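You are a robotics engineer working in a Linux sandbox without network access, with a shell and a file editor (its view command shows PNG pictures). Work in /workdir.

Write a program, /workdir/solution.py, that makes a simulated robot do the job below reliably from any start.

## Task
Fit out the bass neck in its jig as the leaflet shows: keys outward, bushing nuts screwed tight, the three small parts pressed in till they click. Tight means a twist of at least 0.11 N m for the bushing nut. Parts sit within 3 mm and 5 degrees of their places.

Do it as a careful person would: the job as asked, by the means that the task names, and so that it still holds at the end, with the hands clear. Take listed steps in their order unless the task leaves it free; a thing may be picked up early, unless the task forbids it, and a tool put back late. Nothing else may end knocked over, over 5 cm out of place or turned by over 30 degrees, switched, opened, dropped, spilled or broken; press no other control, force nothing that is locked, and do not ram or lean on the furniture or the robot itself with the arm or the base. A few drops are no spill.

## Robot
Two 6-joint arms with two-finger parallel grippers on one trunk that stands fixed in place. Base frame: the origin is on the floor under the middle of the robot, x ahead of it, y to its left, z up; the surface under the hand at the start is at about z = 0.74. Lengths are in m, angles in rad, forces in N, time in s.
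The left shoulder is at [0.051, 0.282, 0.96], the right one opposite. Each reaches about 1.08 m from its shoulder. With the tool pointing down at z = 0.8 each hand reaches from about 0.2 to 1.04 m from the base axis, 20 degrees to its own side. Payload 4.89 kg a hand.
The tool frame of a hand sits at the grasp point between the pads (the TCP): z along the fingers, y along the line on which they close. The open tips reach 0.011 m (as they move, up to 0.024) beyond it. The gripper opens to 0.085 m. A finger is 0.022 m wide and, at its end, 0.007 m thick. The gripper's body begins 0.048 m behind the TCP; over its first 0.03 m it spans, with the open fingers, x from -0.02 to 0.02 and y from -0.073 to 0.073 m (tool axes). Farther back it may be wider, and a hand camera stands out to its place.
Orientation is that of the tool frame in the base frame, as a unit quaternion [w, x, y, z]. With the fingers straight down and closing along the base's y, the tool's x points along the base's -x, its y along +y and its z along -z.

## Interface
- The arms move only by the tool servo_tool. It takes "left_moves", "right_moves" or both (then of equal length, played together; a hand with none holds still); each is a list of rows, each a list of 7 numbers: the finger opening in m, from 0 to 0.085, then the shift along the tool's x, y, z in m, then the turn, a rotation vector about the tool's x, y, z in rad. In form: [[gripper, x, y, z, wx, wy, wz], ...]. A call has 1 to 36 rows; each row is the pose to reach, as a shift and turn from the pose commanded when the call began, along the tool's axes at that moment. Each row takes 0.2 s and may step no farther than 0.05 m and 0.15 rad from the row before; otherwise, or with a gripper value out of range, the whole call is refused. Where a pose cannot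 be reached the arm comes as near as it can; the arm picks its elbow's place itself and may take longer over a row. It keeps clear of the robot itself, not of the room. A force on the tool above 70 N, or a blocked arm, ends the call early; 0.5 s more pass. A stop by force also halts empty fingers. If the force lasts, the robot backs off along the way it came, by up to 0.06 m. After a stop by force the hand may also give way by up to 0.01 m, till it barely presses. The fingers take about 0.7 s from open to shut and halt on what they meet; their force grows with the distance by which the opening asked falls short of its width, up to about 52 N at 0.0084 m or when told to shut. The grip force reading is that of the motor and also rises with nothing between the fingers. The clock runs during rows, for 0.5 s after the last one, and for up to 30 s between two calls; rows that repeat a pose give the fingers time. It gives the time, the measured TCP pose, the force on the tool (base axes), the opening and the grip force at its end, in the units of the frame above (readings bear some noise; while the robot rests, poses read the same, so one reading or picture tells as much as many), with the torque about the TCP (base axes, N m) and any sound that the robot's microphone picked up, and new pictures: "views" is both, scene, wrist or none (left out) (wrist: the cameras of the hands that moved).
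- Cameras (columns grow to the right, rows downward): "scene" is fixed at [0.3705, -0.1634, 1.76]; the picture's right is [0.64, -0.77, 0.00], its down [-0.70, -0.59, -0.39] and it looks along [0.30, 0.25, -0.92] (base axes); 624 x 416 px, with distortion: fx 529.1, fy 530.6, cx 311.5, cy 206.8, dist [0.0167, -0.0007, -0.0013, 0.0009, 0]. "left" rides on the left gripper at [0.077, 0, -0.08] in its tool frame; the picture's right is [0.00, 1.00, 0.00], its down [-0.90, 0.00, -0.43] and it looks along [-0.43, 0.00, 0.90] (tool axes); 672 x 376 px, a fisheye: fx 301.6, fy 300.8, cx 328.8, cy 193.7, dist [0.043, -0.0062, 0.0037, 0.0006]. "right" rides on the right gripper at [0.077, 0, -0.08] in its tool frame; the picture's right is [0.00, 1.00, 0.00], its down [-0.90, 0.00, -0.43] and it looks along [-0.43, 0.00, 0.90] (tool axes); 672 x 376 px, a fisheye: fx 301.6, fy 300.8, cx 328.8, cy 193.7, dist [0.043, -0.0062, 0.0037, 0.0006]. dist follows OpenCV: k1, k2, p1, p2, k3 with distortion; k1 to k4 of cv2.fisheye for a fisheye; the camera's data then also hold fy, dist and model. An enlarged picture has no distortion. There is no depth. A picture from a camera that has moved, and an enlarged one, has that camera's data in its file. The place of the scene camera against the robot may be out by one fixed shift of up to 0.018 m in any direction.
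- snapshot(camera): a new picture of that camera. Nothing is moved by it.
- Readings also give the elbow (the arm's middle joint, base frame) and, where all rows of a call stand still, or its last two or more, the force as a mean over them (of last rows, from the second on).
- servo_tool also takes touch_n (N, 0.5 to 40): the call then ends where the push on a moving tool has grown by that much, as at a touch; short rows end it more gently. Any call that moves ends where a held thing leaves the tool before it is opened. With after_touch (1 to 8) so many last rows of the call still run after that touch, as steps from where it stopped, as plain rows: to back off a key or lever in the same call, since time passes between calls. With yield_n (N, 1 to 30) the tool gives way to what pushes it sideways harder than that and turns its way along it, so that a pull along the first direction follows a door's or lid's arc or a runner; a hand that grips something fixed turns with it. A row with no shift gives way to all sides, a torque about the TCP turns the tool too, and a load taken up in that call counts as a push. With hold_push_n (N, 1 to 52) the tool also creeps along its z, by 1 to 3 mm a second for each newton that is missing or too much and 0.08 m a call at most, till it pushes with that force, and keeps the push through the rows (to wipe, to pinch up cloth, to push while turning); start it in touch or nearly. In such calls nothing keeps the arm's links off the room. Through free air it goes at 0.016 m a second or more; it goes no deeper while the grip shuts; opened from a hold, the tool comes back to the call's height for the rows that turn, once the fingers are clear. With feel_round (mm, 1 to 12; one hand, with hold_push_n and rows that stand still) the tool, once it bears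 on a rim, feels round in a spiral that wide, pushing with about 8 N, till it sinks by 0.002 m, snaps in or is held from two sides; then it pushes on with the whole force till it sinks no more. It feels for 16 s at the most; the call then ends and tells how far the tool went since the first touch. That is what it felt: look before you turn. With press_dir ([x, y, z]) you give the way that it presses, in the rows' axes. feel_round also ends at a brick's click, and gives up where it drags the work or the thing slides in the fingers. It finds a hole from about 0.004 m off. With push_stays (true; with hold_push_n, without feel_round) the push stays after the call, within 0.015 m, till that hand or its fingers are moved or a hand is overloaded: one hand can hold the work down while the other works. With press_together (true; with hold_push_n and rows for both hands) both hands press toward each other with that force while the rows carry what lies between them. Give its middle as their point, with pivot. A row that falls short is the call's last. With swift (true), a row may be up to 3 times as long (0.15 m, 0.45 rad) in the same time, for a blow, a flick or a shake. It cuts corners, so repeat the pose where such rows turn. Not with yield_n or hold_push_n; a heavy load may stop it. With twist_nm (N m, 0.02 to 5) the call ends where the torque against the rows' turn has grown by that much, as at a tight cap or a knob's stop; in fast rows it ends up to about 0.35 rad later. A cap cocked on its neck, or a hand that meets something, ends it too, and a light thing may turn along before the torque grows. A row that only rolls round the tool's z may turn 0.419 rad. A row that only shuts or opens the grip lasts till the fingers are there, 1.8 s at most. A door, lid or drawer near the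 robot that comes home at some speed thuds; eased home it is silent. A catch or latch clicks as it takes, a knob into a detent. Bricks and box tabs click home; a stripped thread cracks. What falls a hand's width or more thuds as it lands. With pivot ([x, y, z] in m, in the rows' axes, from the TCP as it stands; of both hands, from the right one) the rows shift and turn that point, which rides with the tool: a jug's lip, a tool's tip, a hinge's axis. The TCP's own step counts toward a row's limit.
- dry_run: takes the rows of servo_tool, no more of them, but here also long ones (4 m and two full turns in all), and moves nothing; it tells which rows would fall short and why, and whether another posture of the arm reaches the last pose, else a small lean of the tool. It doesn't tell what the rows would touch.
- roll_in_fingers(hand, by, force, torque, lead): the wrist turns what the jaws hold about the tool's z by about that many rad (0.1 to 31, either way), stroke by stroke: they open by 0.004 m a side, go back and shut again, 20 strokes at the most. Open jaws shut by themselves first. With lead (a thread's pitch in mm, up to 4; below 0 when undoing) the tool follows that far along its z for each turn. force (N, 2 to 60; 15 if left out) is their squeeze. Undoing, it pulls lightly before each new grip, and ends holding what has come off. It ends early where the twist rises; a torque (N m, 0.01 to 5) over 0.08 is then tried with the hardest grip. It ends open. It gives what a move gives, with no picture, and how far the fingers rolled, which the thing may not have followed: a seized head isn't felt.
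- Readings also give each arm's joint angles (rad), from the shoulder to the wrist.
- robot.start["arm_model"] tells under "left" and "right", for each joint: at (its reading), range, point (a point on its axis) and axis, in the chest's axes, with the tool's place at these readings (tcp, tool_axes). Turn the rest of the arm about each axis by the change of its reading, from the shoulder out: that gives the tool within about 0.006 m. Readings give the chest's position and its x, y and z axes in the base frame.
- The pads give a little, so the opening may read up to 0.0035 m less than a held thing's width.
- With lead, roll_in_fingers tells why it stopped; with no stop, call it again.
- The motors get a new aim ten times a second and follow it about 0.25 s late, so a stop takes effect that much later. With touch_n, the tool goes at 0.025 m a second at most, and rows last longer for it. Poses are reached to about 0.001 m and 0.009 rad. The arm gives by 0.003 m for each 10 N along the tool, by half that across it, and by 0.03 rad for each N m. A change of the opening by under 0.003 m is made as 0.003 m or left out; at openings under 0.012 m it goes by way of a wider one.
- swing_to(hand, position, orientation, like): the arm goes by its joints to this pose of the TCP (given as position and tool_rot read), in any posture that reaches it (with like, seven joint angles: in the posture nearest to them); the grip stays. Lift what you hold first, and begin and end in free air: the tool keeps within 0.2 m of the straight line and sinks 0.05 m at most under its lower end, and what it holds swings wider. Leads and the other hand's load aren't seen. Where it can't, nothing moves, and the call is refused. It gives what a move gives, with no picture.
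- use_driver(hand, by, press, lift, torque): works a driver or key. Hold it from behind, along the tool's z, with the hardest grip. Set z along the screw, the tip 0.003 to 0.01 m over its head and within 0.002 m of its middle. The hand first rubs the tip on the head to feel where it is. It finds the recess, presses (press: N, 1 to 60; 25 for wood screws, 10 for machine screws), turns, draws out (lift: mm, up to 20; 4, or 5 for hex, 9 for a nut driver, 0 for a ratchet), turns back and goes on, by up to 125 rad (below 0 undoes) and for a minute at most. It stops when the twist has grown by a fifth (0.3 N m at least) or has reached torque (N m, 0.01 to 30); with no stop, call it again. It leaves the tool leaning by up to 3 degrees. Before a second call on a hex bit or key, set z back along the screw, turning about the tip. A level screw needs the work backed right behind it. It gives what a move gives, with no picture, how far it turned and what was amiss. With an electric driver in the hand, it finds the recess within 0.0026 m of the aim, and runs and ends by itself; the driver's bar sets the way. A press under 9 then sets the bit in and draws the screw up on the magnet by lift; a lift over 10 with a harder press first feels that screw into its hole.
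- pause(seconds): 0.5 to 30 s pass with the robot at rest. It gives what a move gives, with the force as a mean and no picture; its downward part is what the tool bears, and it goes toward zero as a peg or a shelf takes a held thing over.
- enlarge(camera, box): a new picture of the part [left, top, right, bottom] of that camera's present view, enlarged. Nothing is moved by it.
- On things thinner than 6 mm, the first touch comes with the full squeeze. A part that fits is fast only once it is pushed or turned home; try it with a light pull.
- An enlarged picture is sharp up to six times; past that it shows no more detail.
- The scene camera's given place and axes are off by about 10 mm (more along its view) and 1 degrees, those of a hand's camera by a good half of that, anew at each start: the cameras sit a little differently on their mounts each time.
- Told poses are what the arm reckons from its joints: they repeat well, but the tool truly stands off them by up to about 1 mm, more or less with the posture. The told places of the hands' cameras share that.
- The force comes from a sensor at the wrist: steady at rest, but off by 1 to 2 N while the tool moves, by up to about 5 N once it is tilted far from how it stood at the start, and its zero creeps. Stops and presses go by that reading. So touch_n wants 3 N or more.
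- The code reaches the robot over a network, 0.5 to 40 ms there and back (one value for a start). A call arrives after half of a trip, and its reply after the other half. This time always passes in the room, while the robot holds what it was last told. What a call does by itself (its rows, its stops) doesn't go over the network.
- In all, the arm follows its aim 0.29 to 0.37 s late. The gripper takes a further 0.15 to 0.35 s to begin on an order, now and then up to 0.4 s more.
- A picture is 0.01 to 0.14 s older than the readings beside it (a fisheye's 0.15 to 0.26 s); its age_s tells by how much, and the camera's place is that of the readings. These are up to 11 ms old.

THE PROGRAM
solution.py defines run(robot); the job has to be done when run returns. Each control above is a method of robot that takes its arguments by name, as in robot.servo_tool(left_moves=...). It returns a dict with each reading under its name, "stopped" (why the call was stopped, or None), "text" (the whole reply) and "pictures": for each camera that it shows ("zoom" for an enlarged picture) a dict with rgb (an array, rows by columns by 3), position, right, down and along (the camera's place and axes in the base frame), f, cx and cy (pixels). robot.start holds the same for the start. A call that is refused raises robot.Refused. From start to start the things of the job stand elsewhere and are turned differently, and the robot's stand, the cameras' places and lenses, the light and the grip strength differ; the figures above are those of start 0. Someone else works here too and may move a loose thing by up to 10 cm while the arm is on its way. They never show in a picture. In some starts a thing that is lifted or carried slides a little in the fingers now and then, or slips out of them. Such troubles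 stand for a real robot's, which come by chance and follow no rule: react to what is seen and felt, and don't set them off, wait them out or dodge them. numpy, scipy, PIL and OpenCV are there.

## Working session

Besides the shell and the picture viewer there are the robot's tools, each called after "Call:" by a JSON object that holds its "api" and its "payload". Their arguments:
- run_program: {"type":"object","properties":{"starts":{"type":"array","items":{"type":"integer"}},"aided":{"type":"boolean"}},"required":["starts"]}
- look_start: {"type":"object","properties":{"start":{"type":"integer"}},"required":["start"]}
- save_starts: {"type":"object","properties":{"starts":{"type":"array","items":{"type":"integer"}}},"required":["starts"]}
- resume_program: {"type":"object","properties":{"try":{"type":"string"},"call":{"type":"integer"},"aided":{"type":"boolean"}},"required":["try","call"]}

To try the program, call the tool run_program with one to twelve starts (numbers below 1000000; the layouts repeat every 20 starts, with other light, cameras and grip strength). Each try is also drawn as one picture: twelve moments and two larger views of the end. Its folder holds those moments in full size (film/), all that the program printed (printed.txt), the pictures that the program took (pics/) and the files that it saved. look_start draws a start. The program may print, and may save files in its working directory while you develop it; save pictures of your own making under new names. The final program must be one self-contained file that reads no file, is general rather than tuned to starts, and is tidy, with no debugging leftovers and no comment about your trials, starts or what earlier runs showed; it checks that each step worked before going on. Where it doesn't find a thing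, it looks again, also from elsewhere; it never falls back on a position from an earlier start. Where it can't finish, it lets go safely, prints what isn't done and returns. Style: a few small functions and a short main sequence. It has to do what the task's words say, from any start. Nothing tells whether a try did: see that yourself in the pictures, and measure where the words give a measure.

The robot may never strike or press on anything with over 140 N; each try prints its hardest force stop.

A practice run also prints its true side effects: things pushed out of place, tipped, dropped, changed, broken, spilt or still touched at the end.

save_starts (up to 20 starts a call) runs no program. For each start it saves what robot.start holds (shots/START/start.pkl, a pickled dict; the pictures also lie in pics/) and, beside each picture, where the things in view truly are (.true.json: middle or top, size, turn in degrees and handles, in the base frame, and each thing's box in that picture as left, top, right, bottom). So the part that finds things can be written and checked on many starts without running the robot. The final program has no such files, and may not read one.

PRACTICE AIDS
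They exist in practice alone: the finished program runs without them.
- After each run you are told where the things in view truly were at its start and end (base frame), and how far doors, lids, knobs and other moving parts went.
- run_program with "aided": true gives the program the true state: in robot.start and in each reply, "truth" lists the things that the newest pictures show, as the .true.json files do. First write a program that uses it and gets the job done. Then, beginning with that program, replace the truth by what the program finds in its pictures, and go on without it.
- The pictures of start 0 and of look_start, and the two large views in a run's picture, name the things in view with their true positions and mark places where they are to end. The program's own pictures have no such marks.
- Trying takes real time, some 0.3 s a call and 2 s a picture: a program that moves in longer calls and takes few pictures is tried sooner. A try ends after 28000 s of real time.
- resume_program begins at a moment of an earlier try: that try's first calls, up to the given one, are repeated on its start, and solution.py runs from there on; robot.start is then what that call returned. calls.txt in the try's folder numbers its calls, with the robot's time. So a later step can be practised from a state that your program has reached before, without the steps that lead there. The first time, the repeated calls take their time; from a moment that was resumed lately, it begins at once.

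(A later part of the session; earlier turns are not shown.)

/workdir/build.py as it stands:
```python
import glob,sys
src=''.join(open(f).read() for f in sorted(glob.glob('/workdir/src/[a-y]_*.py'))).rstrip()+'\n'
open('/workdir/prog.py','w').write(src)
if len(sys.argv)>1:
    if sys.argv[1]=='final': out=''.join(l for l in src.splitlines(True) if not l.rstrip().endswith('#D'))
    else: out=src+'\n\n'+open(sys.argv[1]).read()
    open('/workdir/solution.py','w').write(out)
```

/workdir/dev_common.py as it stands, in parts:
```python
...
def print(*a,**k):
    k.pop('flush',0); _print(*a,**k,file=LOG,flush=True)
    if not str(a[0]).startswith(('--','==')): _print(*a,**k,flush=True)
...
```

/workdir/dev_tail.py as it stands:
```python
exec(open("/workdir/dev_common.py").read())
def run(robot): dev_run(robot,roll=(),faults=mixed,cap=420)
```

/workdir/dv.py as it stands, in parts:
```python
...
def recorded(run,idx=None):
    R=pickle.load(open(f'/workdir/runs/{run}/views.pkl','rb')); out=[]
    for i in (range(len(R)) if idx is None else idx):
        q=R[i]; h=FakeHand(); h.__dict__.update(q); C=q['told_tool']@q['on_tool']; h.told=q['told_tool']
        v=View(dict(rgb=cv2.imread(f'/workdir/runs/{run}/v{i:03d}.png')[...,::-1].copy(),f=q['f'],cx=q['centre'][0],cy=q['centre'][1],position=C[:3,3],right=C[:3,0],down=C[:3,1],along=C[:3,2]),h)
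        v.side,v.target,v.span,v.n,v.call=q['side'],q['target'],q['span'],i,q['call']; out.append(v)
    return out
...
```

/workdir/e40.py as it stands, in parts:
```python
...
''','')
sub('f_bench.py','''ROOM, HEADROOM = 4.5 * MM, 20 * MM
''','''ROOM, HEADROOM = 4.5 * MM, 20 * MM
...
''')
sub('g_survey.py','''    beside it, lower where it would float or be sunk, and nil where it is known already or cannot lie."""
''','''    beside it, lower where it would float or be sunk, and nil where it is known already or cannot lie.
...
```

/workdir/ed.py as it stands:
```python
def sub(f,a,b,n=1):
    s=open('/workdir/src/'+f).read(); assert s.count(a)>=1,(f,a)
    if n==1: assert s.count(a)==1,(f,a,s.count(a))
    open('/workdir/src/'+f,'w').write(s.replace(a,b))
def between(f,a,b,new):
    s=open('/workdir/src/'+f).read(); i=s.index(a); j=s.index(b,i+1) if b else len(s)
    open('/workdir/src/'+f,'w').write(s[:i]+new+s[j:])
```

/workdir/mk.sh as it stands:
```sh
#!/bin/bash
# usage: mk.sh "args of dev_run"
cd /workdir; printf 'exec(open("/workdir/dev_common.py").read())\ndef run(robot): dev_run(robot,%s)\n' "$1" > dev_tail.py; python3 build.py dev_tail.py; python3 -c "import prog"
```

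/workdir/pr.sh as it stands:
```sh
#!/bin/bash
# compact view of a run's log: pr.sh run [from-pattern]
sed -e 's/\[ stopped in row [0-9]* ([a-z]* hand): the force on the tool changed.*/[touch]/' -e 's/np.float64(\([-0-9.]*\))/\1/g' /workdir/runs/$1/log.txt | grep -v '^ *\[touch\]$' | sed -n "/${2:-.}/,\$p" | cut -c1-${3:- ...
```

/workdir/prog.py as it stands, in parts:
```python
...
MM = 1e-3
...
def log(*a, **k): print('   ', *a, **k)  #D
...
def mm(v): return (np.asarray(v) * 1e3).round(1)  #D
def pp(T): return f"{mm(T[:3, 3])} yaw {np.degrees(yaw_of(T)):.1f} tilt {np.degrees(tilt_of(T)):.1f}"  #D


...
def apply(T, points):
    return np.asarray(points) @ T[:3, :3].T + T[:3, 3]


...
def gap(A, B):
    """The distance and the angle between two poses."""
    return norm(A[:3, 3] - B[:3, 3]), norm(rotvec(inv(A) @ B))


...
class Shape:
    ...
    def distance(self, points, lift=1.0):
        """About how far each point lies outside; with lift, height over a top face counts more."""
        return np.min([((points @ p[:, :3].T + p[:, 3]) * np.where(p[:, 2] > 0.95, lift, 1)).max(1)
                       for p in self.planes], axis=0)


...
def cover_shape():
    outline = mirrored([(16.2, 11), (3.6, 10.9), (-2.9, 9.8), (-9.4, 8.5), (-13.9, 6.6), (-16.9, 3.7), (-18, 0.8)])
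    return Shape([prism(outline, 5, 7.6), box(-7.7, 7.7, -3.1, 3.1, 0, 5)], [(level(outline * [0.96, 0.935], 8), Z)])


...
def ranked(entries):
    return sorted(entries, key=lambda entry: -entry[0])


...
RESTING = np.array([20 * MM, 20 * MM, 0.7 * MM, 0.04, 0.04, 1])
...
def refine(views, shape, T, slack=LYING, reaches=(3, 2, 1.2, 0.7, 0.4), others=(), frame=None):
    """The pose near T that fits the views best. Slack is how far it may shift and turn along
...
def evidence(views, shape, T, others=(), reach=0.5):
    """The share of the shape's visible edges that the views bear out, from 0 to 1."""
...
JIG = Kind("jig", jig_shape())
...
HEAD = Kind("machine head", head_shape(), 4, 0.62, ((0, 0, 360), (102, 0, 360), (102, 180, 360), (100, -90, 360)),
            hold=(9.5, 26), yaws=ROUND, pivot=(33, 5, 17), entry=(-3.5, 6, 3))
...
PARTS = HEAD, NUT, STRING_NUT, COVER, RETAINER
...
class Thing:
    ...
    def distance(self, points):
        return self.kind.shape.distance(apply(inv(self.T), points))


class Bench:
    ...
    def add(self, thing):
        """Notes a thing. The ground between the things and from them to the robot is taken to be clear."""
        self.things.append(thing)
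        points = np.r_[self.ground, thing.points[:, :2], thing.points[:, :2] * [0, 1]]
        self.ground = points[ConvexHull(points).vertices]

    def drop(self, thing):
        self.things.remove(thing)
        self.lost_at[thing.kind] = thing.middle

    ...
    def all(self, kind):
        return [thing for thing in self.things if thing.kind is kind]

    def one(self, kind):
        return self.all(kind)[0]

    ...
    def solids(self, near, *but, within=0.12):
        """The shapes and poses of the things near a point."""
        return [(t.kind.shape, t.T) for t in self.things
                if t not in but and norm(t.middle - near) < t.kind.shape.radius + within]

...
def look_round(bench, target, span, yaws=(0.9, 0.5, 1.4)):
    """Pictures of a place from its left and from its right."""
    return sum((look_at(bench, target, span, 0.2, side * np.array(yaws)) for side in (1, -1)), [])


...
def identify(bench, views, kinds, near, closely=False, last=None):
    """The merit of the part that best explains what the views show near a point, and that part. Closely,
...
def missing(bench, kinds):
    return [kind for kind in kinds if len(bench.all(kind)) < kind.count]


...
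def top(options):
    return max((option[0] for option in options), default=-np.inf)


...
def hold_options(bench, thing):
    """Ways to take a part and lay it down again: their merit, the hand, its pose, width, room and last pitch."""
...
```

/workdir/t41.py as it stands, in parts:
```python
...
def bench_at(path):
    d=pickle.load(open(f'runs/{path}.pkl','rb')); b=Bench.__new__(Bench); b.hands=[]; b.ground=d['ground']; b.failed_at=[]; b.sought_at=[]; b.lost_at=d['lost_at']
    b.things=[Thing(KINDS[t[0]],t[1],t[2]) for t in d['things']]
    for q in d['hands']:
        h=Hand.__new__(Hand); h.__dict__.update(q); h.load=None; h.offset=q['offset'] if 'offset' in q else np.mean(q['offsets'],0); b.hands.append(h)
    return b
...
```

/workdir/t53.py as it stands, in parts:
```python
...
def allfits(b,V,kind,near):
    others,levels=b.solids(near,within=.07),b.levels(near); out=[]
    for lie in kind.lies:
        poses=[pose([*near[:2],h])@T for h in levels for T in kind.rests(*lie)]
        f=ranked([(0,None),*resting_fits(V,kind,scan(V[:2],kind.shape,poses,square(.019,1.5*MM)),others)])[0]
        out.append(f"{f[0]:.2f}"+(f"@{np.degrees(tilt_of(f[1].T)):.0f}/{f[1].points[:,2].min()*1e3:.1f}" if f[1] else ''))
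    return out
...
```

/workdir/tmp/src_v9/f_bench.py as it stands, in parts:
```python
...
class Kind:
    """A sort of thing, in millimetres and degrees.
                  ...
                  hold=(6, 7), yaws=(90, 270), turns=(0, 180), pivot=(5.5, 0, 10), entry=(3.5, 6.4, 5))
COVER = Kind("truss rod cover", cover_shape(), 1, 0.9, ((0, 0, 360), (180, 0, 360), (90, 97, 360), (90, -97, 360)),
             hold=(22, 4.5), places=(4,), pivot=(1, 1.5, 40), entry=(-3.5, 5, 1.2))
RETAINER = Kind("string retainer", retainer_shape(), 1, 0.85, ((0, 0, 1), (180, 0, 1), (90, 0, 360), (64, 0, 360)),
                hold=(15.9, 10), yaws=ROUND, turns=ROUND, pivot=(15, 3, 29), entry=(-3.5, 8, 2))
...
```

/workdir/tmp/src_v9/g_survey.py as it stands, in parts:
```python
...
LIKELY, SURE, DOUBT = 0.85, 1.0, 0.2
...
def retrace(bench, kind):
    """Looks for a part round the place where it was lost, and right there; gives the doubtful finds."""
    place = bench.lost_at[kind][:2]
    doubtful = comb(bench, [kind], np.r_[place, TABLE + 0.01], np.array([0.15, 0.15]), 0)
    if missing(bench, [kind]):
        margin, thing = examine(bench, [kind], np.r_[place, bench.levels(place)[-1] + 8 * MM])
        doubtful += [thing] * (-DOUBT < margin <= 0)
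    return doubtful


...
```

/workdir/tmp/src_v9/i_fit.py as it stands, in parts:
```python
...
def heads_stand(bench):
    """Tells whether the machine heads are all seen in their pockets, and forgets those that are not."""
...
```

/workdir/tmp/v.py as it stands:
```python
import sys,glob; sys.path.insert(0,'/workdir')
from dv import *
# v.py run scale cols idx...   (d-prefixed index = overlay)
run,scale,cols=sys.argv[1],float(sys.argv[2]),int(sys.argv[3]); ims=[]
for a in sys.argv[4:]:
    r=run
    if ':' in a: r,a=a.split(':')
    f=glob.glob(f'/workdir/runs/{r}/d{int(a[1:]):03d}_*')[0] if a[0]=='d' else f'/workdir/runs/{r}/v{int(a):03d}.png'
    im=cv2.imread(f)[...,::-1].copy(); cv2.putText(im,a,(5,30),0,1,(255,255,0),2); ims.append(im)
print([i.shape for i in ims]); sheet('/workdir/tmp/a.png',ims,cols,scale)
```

```bash
cd /workdir && python3 - <<'E'
from ed import *
sub('g_survey.py','''        doubtful += [thing] * (-DOUBT < margin <= 0)
''','''        doubtful += [thing] if -DOUBT < margin <= 0 else []
''')
E
grep -E "^ +head 0" runs/0[23-4]*/log.txt | awk '{print $3, $1, $4,$5,$6,$7,$8,$9,$10,$11,$12,$13}' | sort -n | head -40; grep -E "^ +head 0" runs/0[23-4]*/log.txt | wc -l;  ./pr.sh 040_start41 "step 10" 170 | head -60
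```

```text
0.00 runs/040_start41/log.txt: [0. 0. 0.] yaw -0.0 tilt 0.0 [172, 173] 
0.18 runs/026_start14/log.txt: [ 0.7 0.2 -0.5] yaw 0.3 tilt 0.8 [105, 106]
0.24 runs/028_start69/log.txt: [-0.2 -0.2 -0.3] yaw -0.1 tilt 0.4 [113, 114] 
0.30 runs/039_start64/log.txt: [-0. 0.7 -1.4] yaw 0.3 tilt 0.4 [220, 221] 
0.42 runs/026_start14/log.txt: [ 0.5 0.1 -0. ] yaw 0.6 tilt 1.0 [105,
0.45 runs/027_start49/log.txt: [-0.2 -0.1 0.6] yaw 0.3 tilt 0.4 [305, 306] 
0.45 runs/027_start49/log.txt: [-0.4 -0.1 0.3] yaw -0.3 tilt 0.5 [265, 266] 
0.46 runs/027_start49/log.txt: [ 0.1 -0.3 -0.2] yaw -0.2 tilt 0.1 [333, 334]
0.47 runs/027_start49/log.txt: [ 0.2 -0.2 -0.1] yaw 0.0 tilt 0.3 [285, 286]
0.47 runs/027_start49/log.txt: [-0. -0.4 0.7] yaw -0.0 tilt 0.4 [319, 320] 
0.48 runs/027_start49/log.txt: [-0.2 -0.2 0.3] yaw 0.3 tilt 0.2 [237, 238] 
0.48 runs/027_start49/log.txt: [-0.3 -0.3 0.5] yaw -0.2 tilt 0.4 [213, 214] 
0.48 runs/027_start49/log.txt: [-0.3 -0.4 -0.1] yaw 0.5 tilt 0.7 [199, 200] 
0.48 runs/040_start41/log.txt: [-1. -0.1 -0.1] yaw -1.6 tilt 1.3 [212, 213] 
0.49 runs/027_start49/log.txt: [ 0.2 -0.5 0.4] yaw 0.4 tilt 0.3 [199, 200]
0.49 runs/027_start49/log.txt: [-0.3 -0.1 0.4] yaw -0.0 tilt 0.3 [251, 252] 
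0.50 runs/027_start49/log.txt: [ 0.3 -0.4 0.7] yaw 0.5 tilt 0.5 [213, 214]
0.50 runs/027_start49/log.txt: [-0.4 -0.2 0.3] yaw 0.1 tilt 0.4 [223, 224] 
0.50 runs/040_start41/log.txt: [-0. -0.4 -0.7] yaw -0.1 tilt 0.5 [199, 200] 
0.51 runs/027_start49/log.txt: [ 0.2 -0.6 0.5] yaw 0.2 tilt 0.7 [333, 334]
0.51 runs/027_start49/log.txt: [ 0.4 -0.5 0.6] yaw 0.5 tilt 0.6 [285, 286]
0.51 runs/040_start41/log.txt: [-0.1 -0. 0.2] yaw -0.3 tilt 0.5 [199, 200] 
0.51 runs/040_start41/log.txt: [-0.2 0.1 -0.1] yaw 0.3 tilt 0.6 [199, 200] 
0.51 runs/040_start41/log.txt: [0.2 0. 0.6] yaw -0.7 tilt 0.4 [172, 173] 
0.52 runs/027_start49/log.txt: [ 0.2 -0.5 0.7] yaw 0.1 tilt 0.6 [251, 252]
0.52 runs/027_start49/log.txt: [ 0.4 -0.1 1.2] yaw -0.1 tilt 0.4 [305, 306]
0.52 runs/027_start49/log.txt: [ 0.4 -0.5 0.6] yaw -0.0 tilt 0.8 [305, 306]
0.52 runs/027_start49/log.txt: [0. 0.3 0.8] yaw -0.6 tilt 0.3 [199, 200] 
0.52 runs/027_start49/log.txt: [0.3 0.1 0.6] yaw -0.1 tilt 0.4 [223, 224] 
0.52 runs/027_start49/log.txt: [0.4 0.1 1. ] yaw -0.1 tilt 0.3 [333, 334]
0.52 runs/040_start41/log.txt: [-0. -0.4 -0.5] yaw -0.0 tilt 0.5 [124, 125] 
0.53 runs/027_start48/log.txt: [-0.1 0.2 0.7] yaw -0.7 tilt 0.4 [97, 98] 
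0.53 runs/027_start49/log.txt: [ 0.2 -0.4 1. ] yaw 0.0 tilt 0.5 [265,
0.53 runs/027_start49/log.txt: [ 0.2 -0.6 0.7] yaw -0.0 tilt 0.6 [223, 224]
0.53 runs/027_start49/log.txt: [ 0.3 -0.1 0.9] yaw 0.5 tilt 0.4 [265, 266]
0.53 runs/027_start49/log.txt: [ 0.5 -0.2 1.1] yaw -0.2 tilt 0.5 [319, 320]
0.53 runs/027_start49/log.txt: [0.3 0.1 0.8] yaw -0.4 tilt 0.5 [213, 214] 
0.53 runs/039_start68/log.txt: [ 0.2 0.3 -0.1] yaw -0.2 tilt 0.2 [203, 204]
0.53 runs/040_start41/log.txt: [-0.1 0.1 0.2] yaw -0.4 tilt 0.4 [124, 125] 
0.54 runs/024_start19/log.txt: [-0.6 -0.3 0.9] yaw -0.2 tilt 0.2 [115, 116] 
344
-- step 10 truss rod cover
    examine 0.62 ('truss rod cover', '[755.9 209.5 748. ] yaw 47.5 tilt 176.2') [314, 315]
      more 0.68 ('truss rod cover', '[755.3 209.3 748.9] yaw 138.4 tilt 177.1') [314, 315, 316, 317]
    merit 2.57 of 4
    pick left truss rod cover 318 e 0.31 [ 0.4 -0.1 -0. ] yaw -5
Trouble: the truss rod cover is not where it was
== state 18 at call 1286, real 2293 s, cpu 393 s, sim 2495.2
    
-- step 10 truss rod cover
    survey 4 [319]
    spot 0.77 0.33 truss rod cover [755.  208.8 738.3] yaw -3.2 tilt 5.5
    spot 0.77 0.31 truss rod cover [755.  208.8 738.3] yaw -3.2 tilt 5.5
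    spot 0.70 0.09 truss rod cover [663.8  64.3 774.9] yaw -83.3 tilt 98.4
    spot 0.86 0.13 truss rod cover [598.1 379.  750.4] yaw -96.1 tilt 91.4
    examine 0.63 ('truss rod cover', '[615.4 373.2 750.8] yaw -85.4 tilt 87.0') [323, 324]
      more 0.58 ('truss rod cover', '[621.5 366.8 750.2] yaw 174.4 tilt 96.4') [323, 324, 325, 326]
    spot 0.61 0.06 truss rod cover [848.  327.1 739.9] yaw -80.7 tilt 2.4
    spot 0.64 0.12 truss rod cover [676.3 385.8 750.4] yaw -84.7 tilt 91.1
    spot 0.88 0.07 truss rod cover [917.4 118.9 750.7] yaw -27.2 tilt 94.8
    examine 0.00 None [327, 328]
    spot 0.73 -0.01 truss rod cover [627.4 153.4 763.8] yaw -163.2 tilt 1.4
    spot 1.00 -0.02 truss rod cover [605.3 302.  762.7] yaw 6.3 tilt 96.6
    examine 0.53 ('truss rod cover', '[631.1 293.2 762.2] yaw -12.5 tilt 102.4') [329, 330]
    spot 0.99 -0.02 truss rod cover [583.2 302.3 762.7] yaw 172.4 tilt 96.3
    examine 0.53 ('truss rod cover', '[606.6 293.3 762.3] yaw -8.3 tilt 102.5') [331, 332]
    examine 0.95 ('truss rod cover', '[755.2 210.6 740.5] yaw 2.6 tilt 5.0') [333, 334]
      more 0.91 ('truss rod cover', '[755.6 210.2 739.8] yaw 0.9 tilt 7.6') [333, 334, 335, 336]
    examine 0.94 ('truss rod cover', '[755.2 211.1 740.6] yaw 2.1 tilt 2.0') [337, 338]
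      more 0.93 ('truss rod cover', '[755.2 210.3 740.5] yaw 1.7 tilt 6.4') [337, 338, 339, 340]
    examine 0.57 ('truss rod cover', '[677.  377.  750.9] yaw -83.2 tilt 94.1') [341, 342]
    examine 0.50 ('truss rod cover', '[686.8  78.7 762.7] yaw -2.1 tilt 3.8') [343, 344]
    examine 0.92 ('truss rod cover', '[755.4 210.9 740.8] yaw 1.2 tilt 3.3') [345, 346]
      more 0.91 ('truss rod cover', '[755.8 210.4 740. ] yaw 1.0 tilt 6.2') [345, 346, 347, 348]
Trouble: can't multiply sequence by non-int of type 'numpy.bool'
    CRASH Traceback (most recent call last):
  File "solution.py", line 999, in attempt
    do(bench, *args)
    ~~^^^^^^^^^^^^^^
  File "solution.py", line 1707, in press_in
    part = bench.used_for(step) or insert(bench, step)
                                   ~~~~~~^^^^^^^^^^^^^
  File "solution.py", line 1626, in insert
    hand, seat = fetch(bench, step)
                 ~~~~~^^^^^^^^^^^^^
  File "solution.py", line 1561, in fetch
    search(bench, [kind])
    ~~~~~~^^^^^^^^^^^^^^^
  File "solution.py", line 1252, in search
    doubtful = [retrace(bench, kind)[:1] for kind in missing(bench, kinds) if kind in PARTS and kind in bench.lost_at]
                ~~~~~~~^^^^^^^^^^^^^
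  File "solution.py", line 1243, in retrace
    doubtful += [thing] * (-DOUBT < margin <= 0)
                ~~~~~~~~^~~~~~~~~~~~~~~~~~~~~~~~
TypeError: can't multiply sequence by non-int of type 'numpy.bool'

== state 19 at call 1378, real 2500 s, cpu 438 s, sim 2762.1
    
-- step 10 truss rod cover
    survey 4 [349]
    spot 0.74 0.34 truss rod cover [755.  208.6 738.2] yaw -3.4 tilt 7.1
```

```bash
cd /workdir && python3 tmp/v.py 040_start41 0.5 3 164 165 314 315 316 317 && ./pr.sh 026_start14 "step 4" 150 | head -8
```

```text
[(672, 672, 3), (672, 672, 3), (672, 672, 3), (672, 672, 3), (672, 672, 3), (672, 672, 3)]
-- step 4 bass neck
    survey 28 [0]
    big bass neck 0.18 [ 659.8 -272.6  740. ] yaw -87.9 tilt 0.0
      aslant 0.015 0.22 [ 660.7 -287.1  738.7] yaw -91.6 tilt 7.0
      aslant 0.015 0.20 [ 662.9 -627.   704.4] yaw 91.2 tilt 18.5
      aslant 0.015 0.71 [694.9 -82.9 784.3] yaw 109.8 tilt 176.5
    spot 1.04 bushing nut [505.5 -79.8 740.7] yaw 37.0 tilt 2.0
    examine 1.09 ('bushing nut', '[505.2 -80.3 740.1] yaw 36.6 tilt 0.7') [28, 29]
```

View /workdir/tmp/a.png

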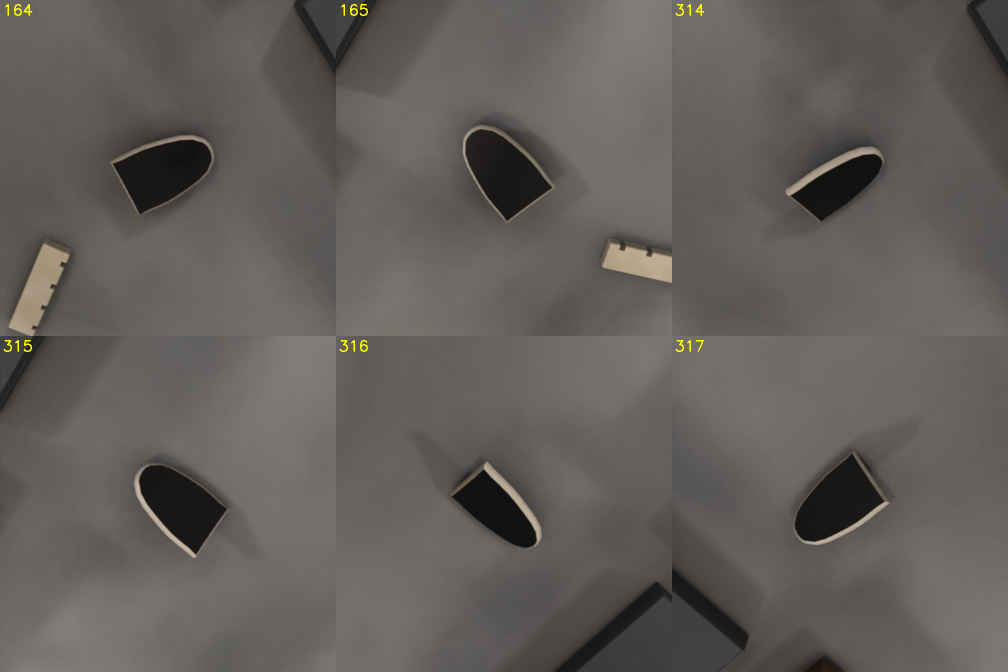

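```bash
cd /workdir && ./mk.sh "" && cat > t58.py <<'E'
from t41 import *
from scipy.spatial import Delaunay
for k in PARTS:
    P=k.shape.points; lo,hi=P.min(0),P.max(0)
    G=lo+(hi-lo)*np.random.default_rng(0).random((200000,3)); com=G[k.shape.distance(G)<0].mean(0)
    H=ConvexHull(P); faces={}
    for s,e in zip(H.simplices,H.equations): faces.setdefault(tuple(e.round(3)),set()).update(s)
    print(k.name,mm(com),k.lies); out=[]
    for e,s in faces.items():
        n=np.array(e[:3]); n/=norm(n); Q=P[list(s)]; u=np.cross(n,[.3,.5,.81]); u/=norm(u); v=np.cross(n,u)
        q=np.c_[Q@u,Q@v]; c=np.array([com@u,com@v])
        try: h=ConvexHull(q)
        except: continue
        m=-(h.equations[:,:2]@c+h.equations[:,2]).max()
        if m>-.6e-3 and h.volume>8e-6: out.append((round(np.degrees(np.arccos(-n[2]))),round(np.degrees(np.arctan2(n[1],n[0]))),round(m*1e3,1),round(h.volume*1e6)))
    seen=set()
    for o in sorted(out):
        key=(o[0],o[2],o[3]) if k.is_round and k is not HEAD else o
        if key not in seen: print('    tilt %d down %d margin %.1f area %d'%o)
        seen.add(key)
E
python3 t58.py
```

```text
machine head [-0.03  4.34 12.47] ((0, 0, 360), (102, 0, 360), (102, 180, 360), (100, -90, 360))
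    tilt 0 down 0 margin 7.2 area 529
    tilt 45 down -180 margin 0.0 area 18
    tilt 45 down 0 margin -0.0 area 18
    tilt 90 down -90 margin 0.0 area 253
    tilt 102 down -180 margin 3.7 area 1234
    tilt 102 down -90 margin 3.6 area 453
    tilt 102 down 0 margin 3.7 area 1234
    tilt 141 down 90 margin 1.1 area 213
bushing nut [-0.02 -0.01  8.2 ] ((0, 0, 60), (180, 0, 60), (109, 0, 360), (99, 30, 360), (60, 0, 360), (60, 30, 360))
    tilt 0 down 0 margin 6.8 area 146
    tilt 49 down -172 margin 1.0 area 14
    tilt 100 down -158 margin 0.2 area 14
    tilt 100 down -82 margin 0.3 area 14
    tilt 107 down -120 margin 2.3 area 48
    tilt 180 down -180 margin 8.0 area 222
string nut [ 0.   -0.04  5.51] ((90, 0, 360), (0, 0, 180), (180, 0, 180), (90, 25, 360), (90, -25, 360))
    tilt 0 down 180 margin 2.5 area 209
    tilt 90 down -180 margin 5.0 area 418
    tilt 90 down -90 margin 2.5 area 50
    tilt 90 down 0 margin 5.0 area 418
    tilt 90 down 90 margin 2.5 area 50
    tilt 180 down -180 margin 2.5 area 209
truss rod cover [ 0.9  -0.01  5.45] ((0, 0, 360), (180, 0, 360), (90, 97, 360), (90, -97, 360))
    tilt 0 down 0 margin 3.1 area 95
    tilt 32 down -90 margin 0.3 area 72
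    tilt 32 down 90 margin 0.3 area 72
    tilt 90 down -100 margin 0.4 area 17
    tilt 90 down 0 margin 0.4 area 57
    tilt 90 down 100 margin 0.4 area 17
    tilt 180 down -180 margin 10.3 area 633
string retainer [-0.   -0.   13.41] ((0, 0, 1), (180, 0, 1), (90, 0, 360), (64, 0, 360))
    tilt 64 down -172 margin 0.9 area 8
    tilt 90 down -172 margin 1.0 area 13
    tilt 180 down 0 margin 7.1 area 161
```

```bash
cd /workdir && python3 - <<'E'
from ed import *
sub('f_bench.py','''COVER = Kind("truss rod cover", cover_shape(), 1, 0.9, ((0, 0, 360), (180, 0, 360), (90, 97, 360), (90, -97, 360)),
''','''COVER = Kind("truss rod cover", cover_shape(), 1, 0.9,
             ((0, 0, 360), (180, 0, 360), (32, 90, 360), (32, -90, 360), (90, 97, 360), (90, -97, 360)),
''')
E
./mk.sh "" && cat > t59.py <<'E'
from t53 import *
b=bench_at('040_start41/state17'); b.things=[t for t in b.things if t.kind is not COVER]
for idx in ((314,315),(333,334)):
    V=recorded('040_start41',idx); print(allfits(b,V,COVER,V[0].target)); m,t=identify(b,V,[COVER],V[0].target,True); print(m,pp(t.T))
print([(round(o[0],2),o[1].side,mm(o[3]),round(o[5],2)) for o in ranked(hold_options(b,t))[:3]])
E
python3 t59.py; grep -n -B6 -A6 "head 0.42" runs/026_start14/log.txt | cut -c1-150; python3 tmp/v.py 026_start14 0.6 2 105 106; cp tmp/a.png tmp/b.png;  python3 tmp/v.py 027_start49 0.6 2 305 306; python3 -c "
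import cv2,numpy as np
cv2.imwrite('tmp/a.png',np.vstack([cv2.imread('tmp/b.png'),cv2.imread('tmp/a.png')]))"
```

```text
['0.47@0/739.8', '0.62@176/739.7', '1.30@33/740.4', '0.65@27/738.8', '0.43@94/740.0', '0.49@95/739.3']
1.3021397316047247 [755.17 207.18 742.26] yaw -2.86 tilt 32.90
['0.95@5/740.2', '0.60@179/741.3', '1.30@33/740.6', '0.68@26/739.9', '0.46@94/739.3', '0.49@95/739.8']
1.2976663373086998 [755.06 207.12 742.52] yaw -2.96 tilt 33.12
[(np.float64(-0.08), 'left', np.float64(34.27), 0), (np.float64(-0.08), 'left', np.float64(34.27), 0), (np.float64(-0.54), 'left', np.float64(34.27), 0)]
98-    merit 1.25 of 17
99-    set down [ 813.5 -148.6  740. ] yaw -97.2 tilt 0.0 [ 0.1 -0.1  7.2] yaw -98 pitch -8
100-== state 0 at call 810, real 1589 s, cpu 368 s, sim 1764.7
101-    
102--- step 4 bass neck
103-    head 0.60 [ 0.2  0.7 -0.4] yaw 0.2 tilt 0.6 [105, 106]
104:    head 0.42 [ 0.5  0.1 -0. ] yaw 0.6 tilt 1.0 [105, 106]
105-    head 0.18 [ 0.7  0.2 -0.5] yaw 0.3 tilt 0.8 [105, 106]
106-    head 0.68 [ 0.5 -0.1 -0.4] yaw 0.2 tilt 0.1 [105, 106]
107-Trouble: the jig is not ready for the neck
108-== state 1 at call 820, real 1604 s, cpu 369 s, sim 1787.7
109-    
110--- step 2 machine head
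[(672, 672, 3), (672, 672, 3)]
[(672, 672, 3), (672, 672, 3)]
```

View /workdir/tmp/a.png

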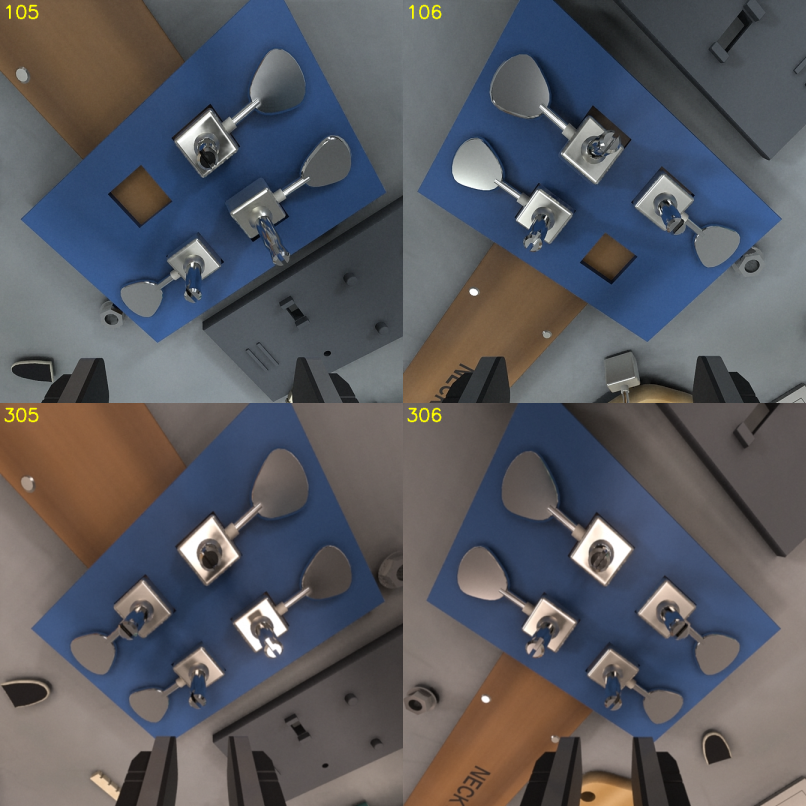

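```bash
cd /workdir && cat > t60.py <<'E'
import re,glob,collections
G=collections.OrderedDict()
for f in sorted(glob.glob('runs/0[2-4]*/log.txt')):
    for l in open(f):
        m=re.match(r'\s+head (0\.\d+) .*\[(\d+), (\d+)\]',l)
        if m: G.setdefault((f.split('/')[1],m[2]),[]).append(float(m[1]))
R=sorted((min(v)/max(v),k,v) for k,v in G.items())
for r in R[:22]: print(f'{r[0]:.2f}',r[1],r[2])
print(len(R), sorted(max(v) for v in G.values())[:8])
E
python3 t60.py
```

```text
0.00 ('040_start41', '172') [0.61, 0.54, 0.0, 0.51]
0.26 ('026_start14', '105') [0.6, 0.42, 0.18, 0.68]
0.41 ('028_start69', '113') [0.24, 0.59, 0.56, 0.58]
0.46 ('039_start64', '220') [0.3, 0.57, 0.64, 0.65]
0.79 ('027_start49', '265') [0.53, 0.45, 0.57, 0.53]
0.80 ('027_start49', '305') [0.52, 0.56, 0.52, 0.45]
0.81 ('024_start19', '115') [0.61, 0.67, 0.54, 0.65]
0.82 ('027_start48', '97') [0.56, 0.6, 0.53, 0.65]
0.82 ('039_start64', '160') [0.59, 0.54, 0.65, 0.66]
0.83 ('027_start49', '237') [0.54, 0.48, 0.58, 0.54]
0.84 ('027_start49', '333') [0.52, 0.55, 0.51, 0.46]
0.84 ('027_start49', '285') [0.54, 0.56, 0.51, 0.47]
0.84 ('027_start49', '319') [0.53, 0.56, 0.55, 0.47]
0.84 ('040_start41', '212') [0.55, 0.57, 0.48, 0.57]
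0.84 ('036_start47', '108') [0.62, 0.68, 0.59, 0.7]
0.84 ('027_start48', '108') [0.59, 0.61, 0.54, 0.64]
0.84 ('027_start53', '101') [0.57, 0.54, 0.62, 0.64]
0.84 ('027_start53', '112') [0.64, 0.54, 0.61, 0.63]
0.84 ('027_start49', '251') [0.54, 0.49, 0.58, 0.52]
0.85 ('024_start12', '99') [0.55, 0.64, 0.62, 0.65]
0.85 ('039_start64', '171') [0.58, 0.55, 0.63, 0.65]
0.85 ('024_start12', '114') [0.58, 0.68, 0.6, 0.67]
86 [0.54, 0.55, 0.55, 0.56, 0.56, 0.56, 0.56, 0.57]
```

```bash
cd /workdir && python3 - <<'E'
from ed import *
between('i_fit.py','def heads_stand','def hemmed_in','''def heads_stand(bench):
    """Tells whether the machine heads are all seen equally well in their pockets, and forgets those that are not."""
    views, fits = look_round(bench, apply(bench.one(JIG).T, 0.04 * Z), 0.22), []
    for head in bench.all(HEAD):
        others = bench.solids(head.middle, head)
        T = refine(views, HEAD.shape, head.T, RESTING, (1.5, 1, 0.6), others)
        log("head", f"{evidence(views, HEAD.shape, T, others):.2f}", pp(inv(head.T) @ T), [v.n for v in views])  #D
        fits.append((evidence(views, HEAD.shape, T, others) * (gap(T, head.T)[0] < 3 * MM), head))
    for sure, head in fits:
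        if sure < max(0.36, 0.72 * top(fits)):
            bench.drop(head)
    return not missing(bench, [HEAD])


''')
E
cat > t61.py <<'E'
import re,glob,collections
P=collections.defaultdict(list)
for f in sorted(glob.glob('runs/02[4-9]*/log.txt')+glob.glob('runs/0[34]*/log.txt')):
    run=f.split('/')[1]; step=''
    for l in open(f):
        if l.startswith('-- step'): step=l.split(maxsplit=3)[3].strip()
        m=re.match(r'\s+pick \w+ (.*?) (\d+) e (0\.\d+)',l)
        if m: P['pick '+m[1]].append((float(m[3]),run,m[2]))
        m=re.match(r'\s+sight (\d+) \[(.*?)\]',l)
        if m: P['sight '+step].append((max(map(float,m[2].split())),run,m[1]))
        m=re.match(r'\s+inspect (\d+) .* (0\.\d+)$',l)
        if m: P['inspect '+step].append((float(m[2]),run,m[1]))
        m=re.match(r'\s+neck (0\.\d+) ',l)
        if m: P['neck'].append((float(m[1]),run,''))
for k in sorted(P): print(k,len(P[k]),[f'{a:.2f} {b[:3]}_{b[9:]}:{c}' for a,b,c in sorted(P[k])[:5]])
E
python3 t61.py
```

```text
inspect bushing nut 121 ['0.55 035_101:128', '0.63 027_46:116', '0.68 027_48:123', '0.71 040_41:280', '0.72 027_46:130']
inspect machine head 128 ['0.55 027_49:182', '0.57 024_5:81', '0.57 027_50:138', '0.57 031_70:31', '0.57 035_101:92']
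inspect string nut 31 ['0.85 036_47:218', '0.86 024_3:234', '0.86 024_3:235', '0.86 039_68:338', '0.89 033_101:197']
inspect string retainer 34 ['0.49 037_47:44', '0.53 024_12:197', '0.56 027_53:180', '0.59 036_38:252', '0.71 024_12:198']
inspect truss rod cover 34 ['0.76 024_3:241', '0.76 027_48:164', '0.79 039_68:353', '0.82 027_53:172', '0.83 024_19:332']
neck 75 ['0.31 026_14:', '0.75 036_47:', '0.76 027_47:', '0.76 035_101:', '0.76 035_101:']
pick bass neck 41 ['0.62 026_14:47', '0.63 039_68:163', '0.63 040_56:163', '0.66 039_64:225', '0.69 040_56:118']
pick bushing nut 155 ['0.13 038_59:174', '0.39 028_57:176', '0.48 033_119:282', '0.53 040_56:202', '0.54 033_119:210']
pick machine head 214 ['0.05 024_14:95', '0.09 027_49:159', '0.09 029_70:159', '0.14 033_101:77', '0.47 024_5:243']
pick string nut 82 ['0.10 027_47:166', '0.53 024_19:288', '0.59 024_19:299', '0.66 033_119:301', '0.71 024_19:285']
pick string retainer 27 ['0.75 024_11:255', '0.77 035_119:438', '0.78 024_12:193', '0.78 027_48:167', '0.78 039_68:359']
pick truss rod cover 44 ['0.31 040_41:318', '0.70 037_47:7', '0.76 027_48:155', '0.76 036_47:252', '0.77 024_3:238']
sight bass neck 68 ['0.68 026_14:84', '0.70 033_101:116', '0.71 036_47:104', '0.72 026_14:102', '0.72 026_14:90']
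sight bushing nut 176 ['0.59 036_38:168', '0.60 024_3:205', '0.60 027_46:138', '0.60 028_55:194', '0.60 040_41:235']
sight machine head 267 ['0.44 028_69:101', '0.46 028_69:102', '0.47 028_69:108', '0.47 030_69:24', '0.48 030_69:18']
sight string nut 66 ['0.49 040_41:306', '0.52 033_101:193', '0.53 033_119:310', '0.53 040_41:308', '0.55 033_101:194']
sight string retainer 47 ['0.57 024_11:260', '0.59 024_3:246', '0.59 036_38:248', '0.59 039_68:360', '0.60 027_48:168']
sight truss rod cover 53 ['0.59 038_59:227', '0.60 038_59:237', '0.61 024_3:240', '0.61 027_48:157', '0.61 027_48:159']
```

```bash
cd /workdir && grep -E "inspect (44|46) " runs/037_start47/log.txt; grep -E "inspect (252|254) " runs/036_start38/log.txt; grep -E "inspect 12[0-9] " runs/035_start101/log.txt; python3 - <<'E'
import cv2,numpy as np,glob
F=[glob.glob(p)[0] for p in ('runs/037_start47/d044*','runs/036_start38/d252*','runs/035_start101/d128*')]
I=[cv2.imread(f) for f in F]; print([i.shape for i in I])
cv2.imwrite('tmp/a.png',np.hstack([cv2.resize(i[100:-100,100:-100],(380,380),interpolation=cv2.INTER_AREA) for i in I]))
E
```

```text
    inspect 44 [-0.3 -0.5  1. ] yaw 1.3 tilt 0.8 0.49
    inspect 252 [-0.2  0.5 -0.6] yaw 0.1 tilt 0.7 0.59
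    inspect 128 [-0.1 -0.6  5.9] yaw -2.1 tilt 1.1 0.55
[(672, 672, 3), (672, 672, 3), (672, 672, 3)]
```

View /workdir/tmp/a.png

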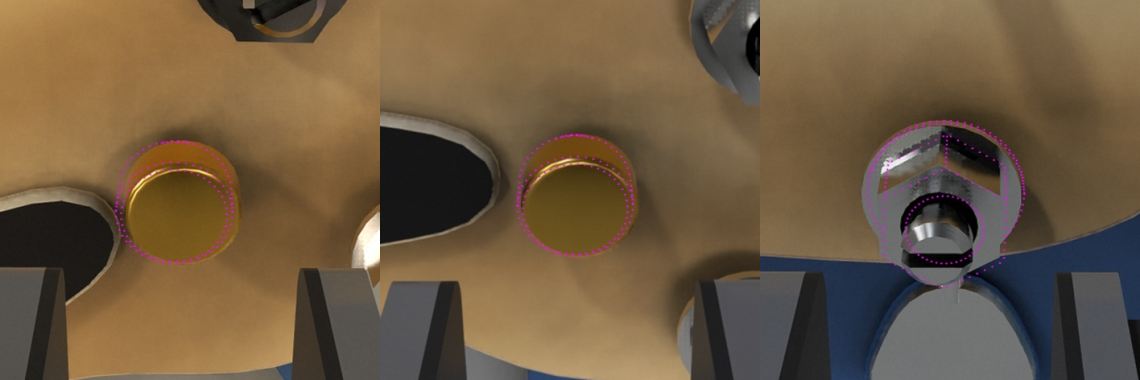

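```bash
cd /workdir && ./mk.sh "" && rm -rf tmp/src_v10 && cp -r src tmp/src_v10 && python3 build.py final && cp solution.py tmp/final_v2.py && wc -l solution.py && awk 'length>120' solution.py; grep -n -E "#|log\(|snap\(|checkpoint|open\(|pp\(|mm\(" solution.py | grep -v "# -----"; python3 -m pyflakes solution.py 2>&1 | head; python3 -c "import solution"; grep -n "\] \* (\| \* whole" solution.py
```

```text
1798 solution.py
371:    def pixels_per_mm(self, point):
391:        scale = self.pixels_per_mm(apply(T, shape.middle))
441:        pixels = [max(2, reach * view.pixels_per_mm(apply(T, shape.middle))) for view in views]
462:        scale = view.pixels_per_mm(apply(T, shape.middle))
691:        image = view.sample(cv2.GaussianBlur(view.image, (0, 0), 0.5 * view.pixels_per_mm(middle)), grid)
python3.13: No module named pyflakes
275:    return Shape([palm, *finger] + [p * [1, -1, 1] for p in finger] + body * whole, pitch=6)
1354:    cloud = np.concatenate([thing.cloud[::3] for thing in bench.things + [load.thing] * (not load.thing.on_table)])
```

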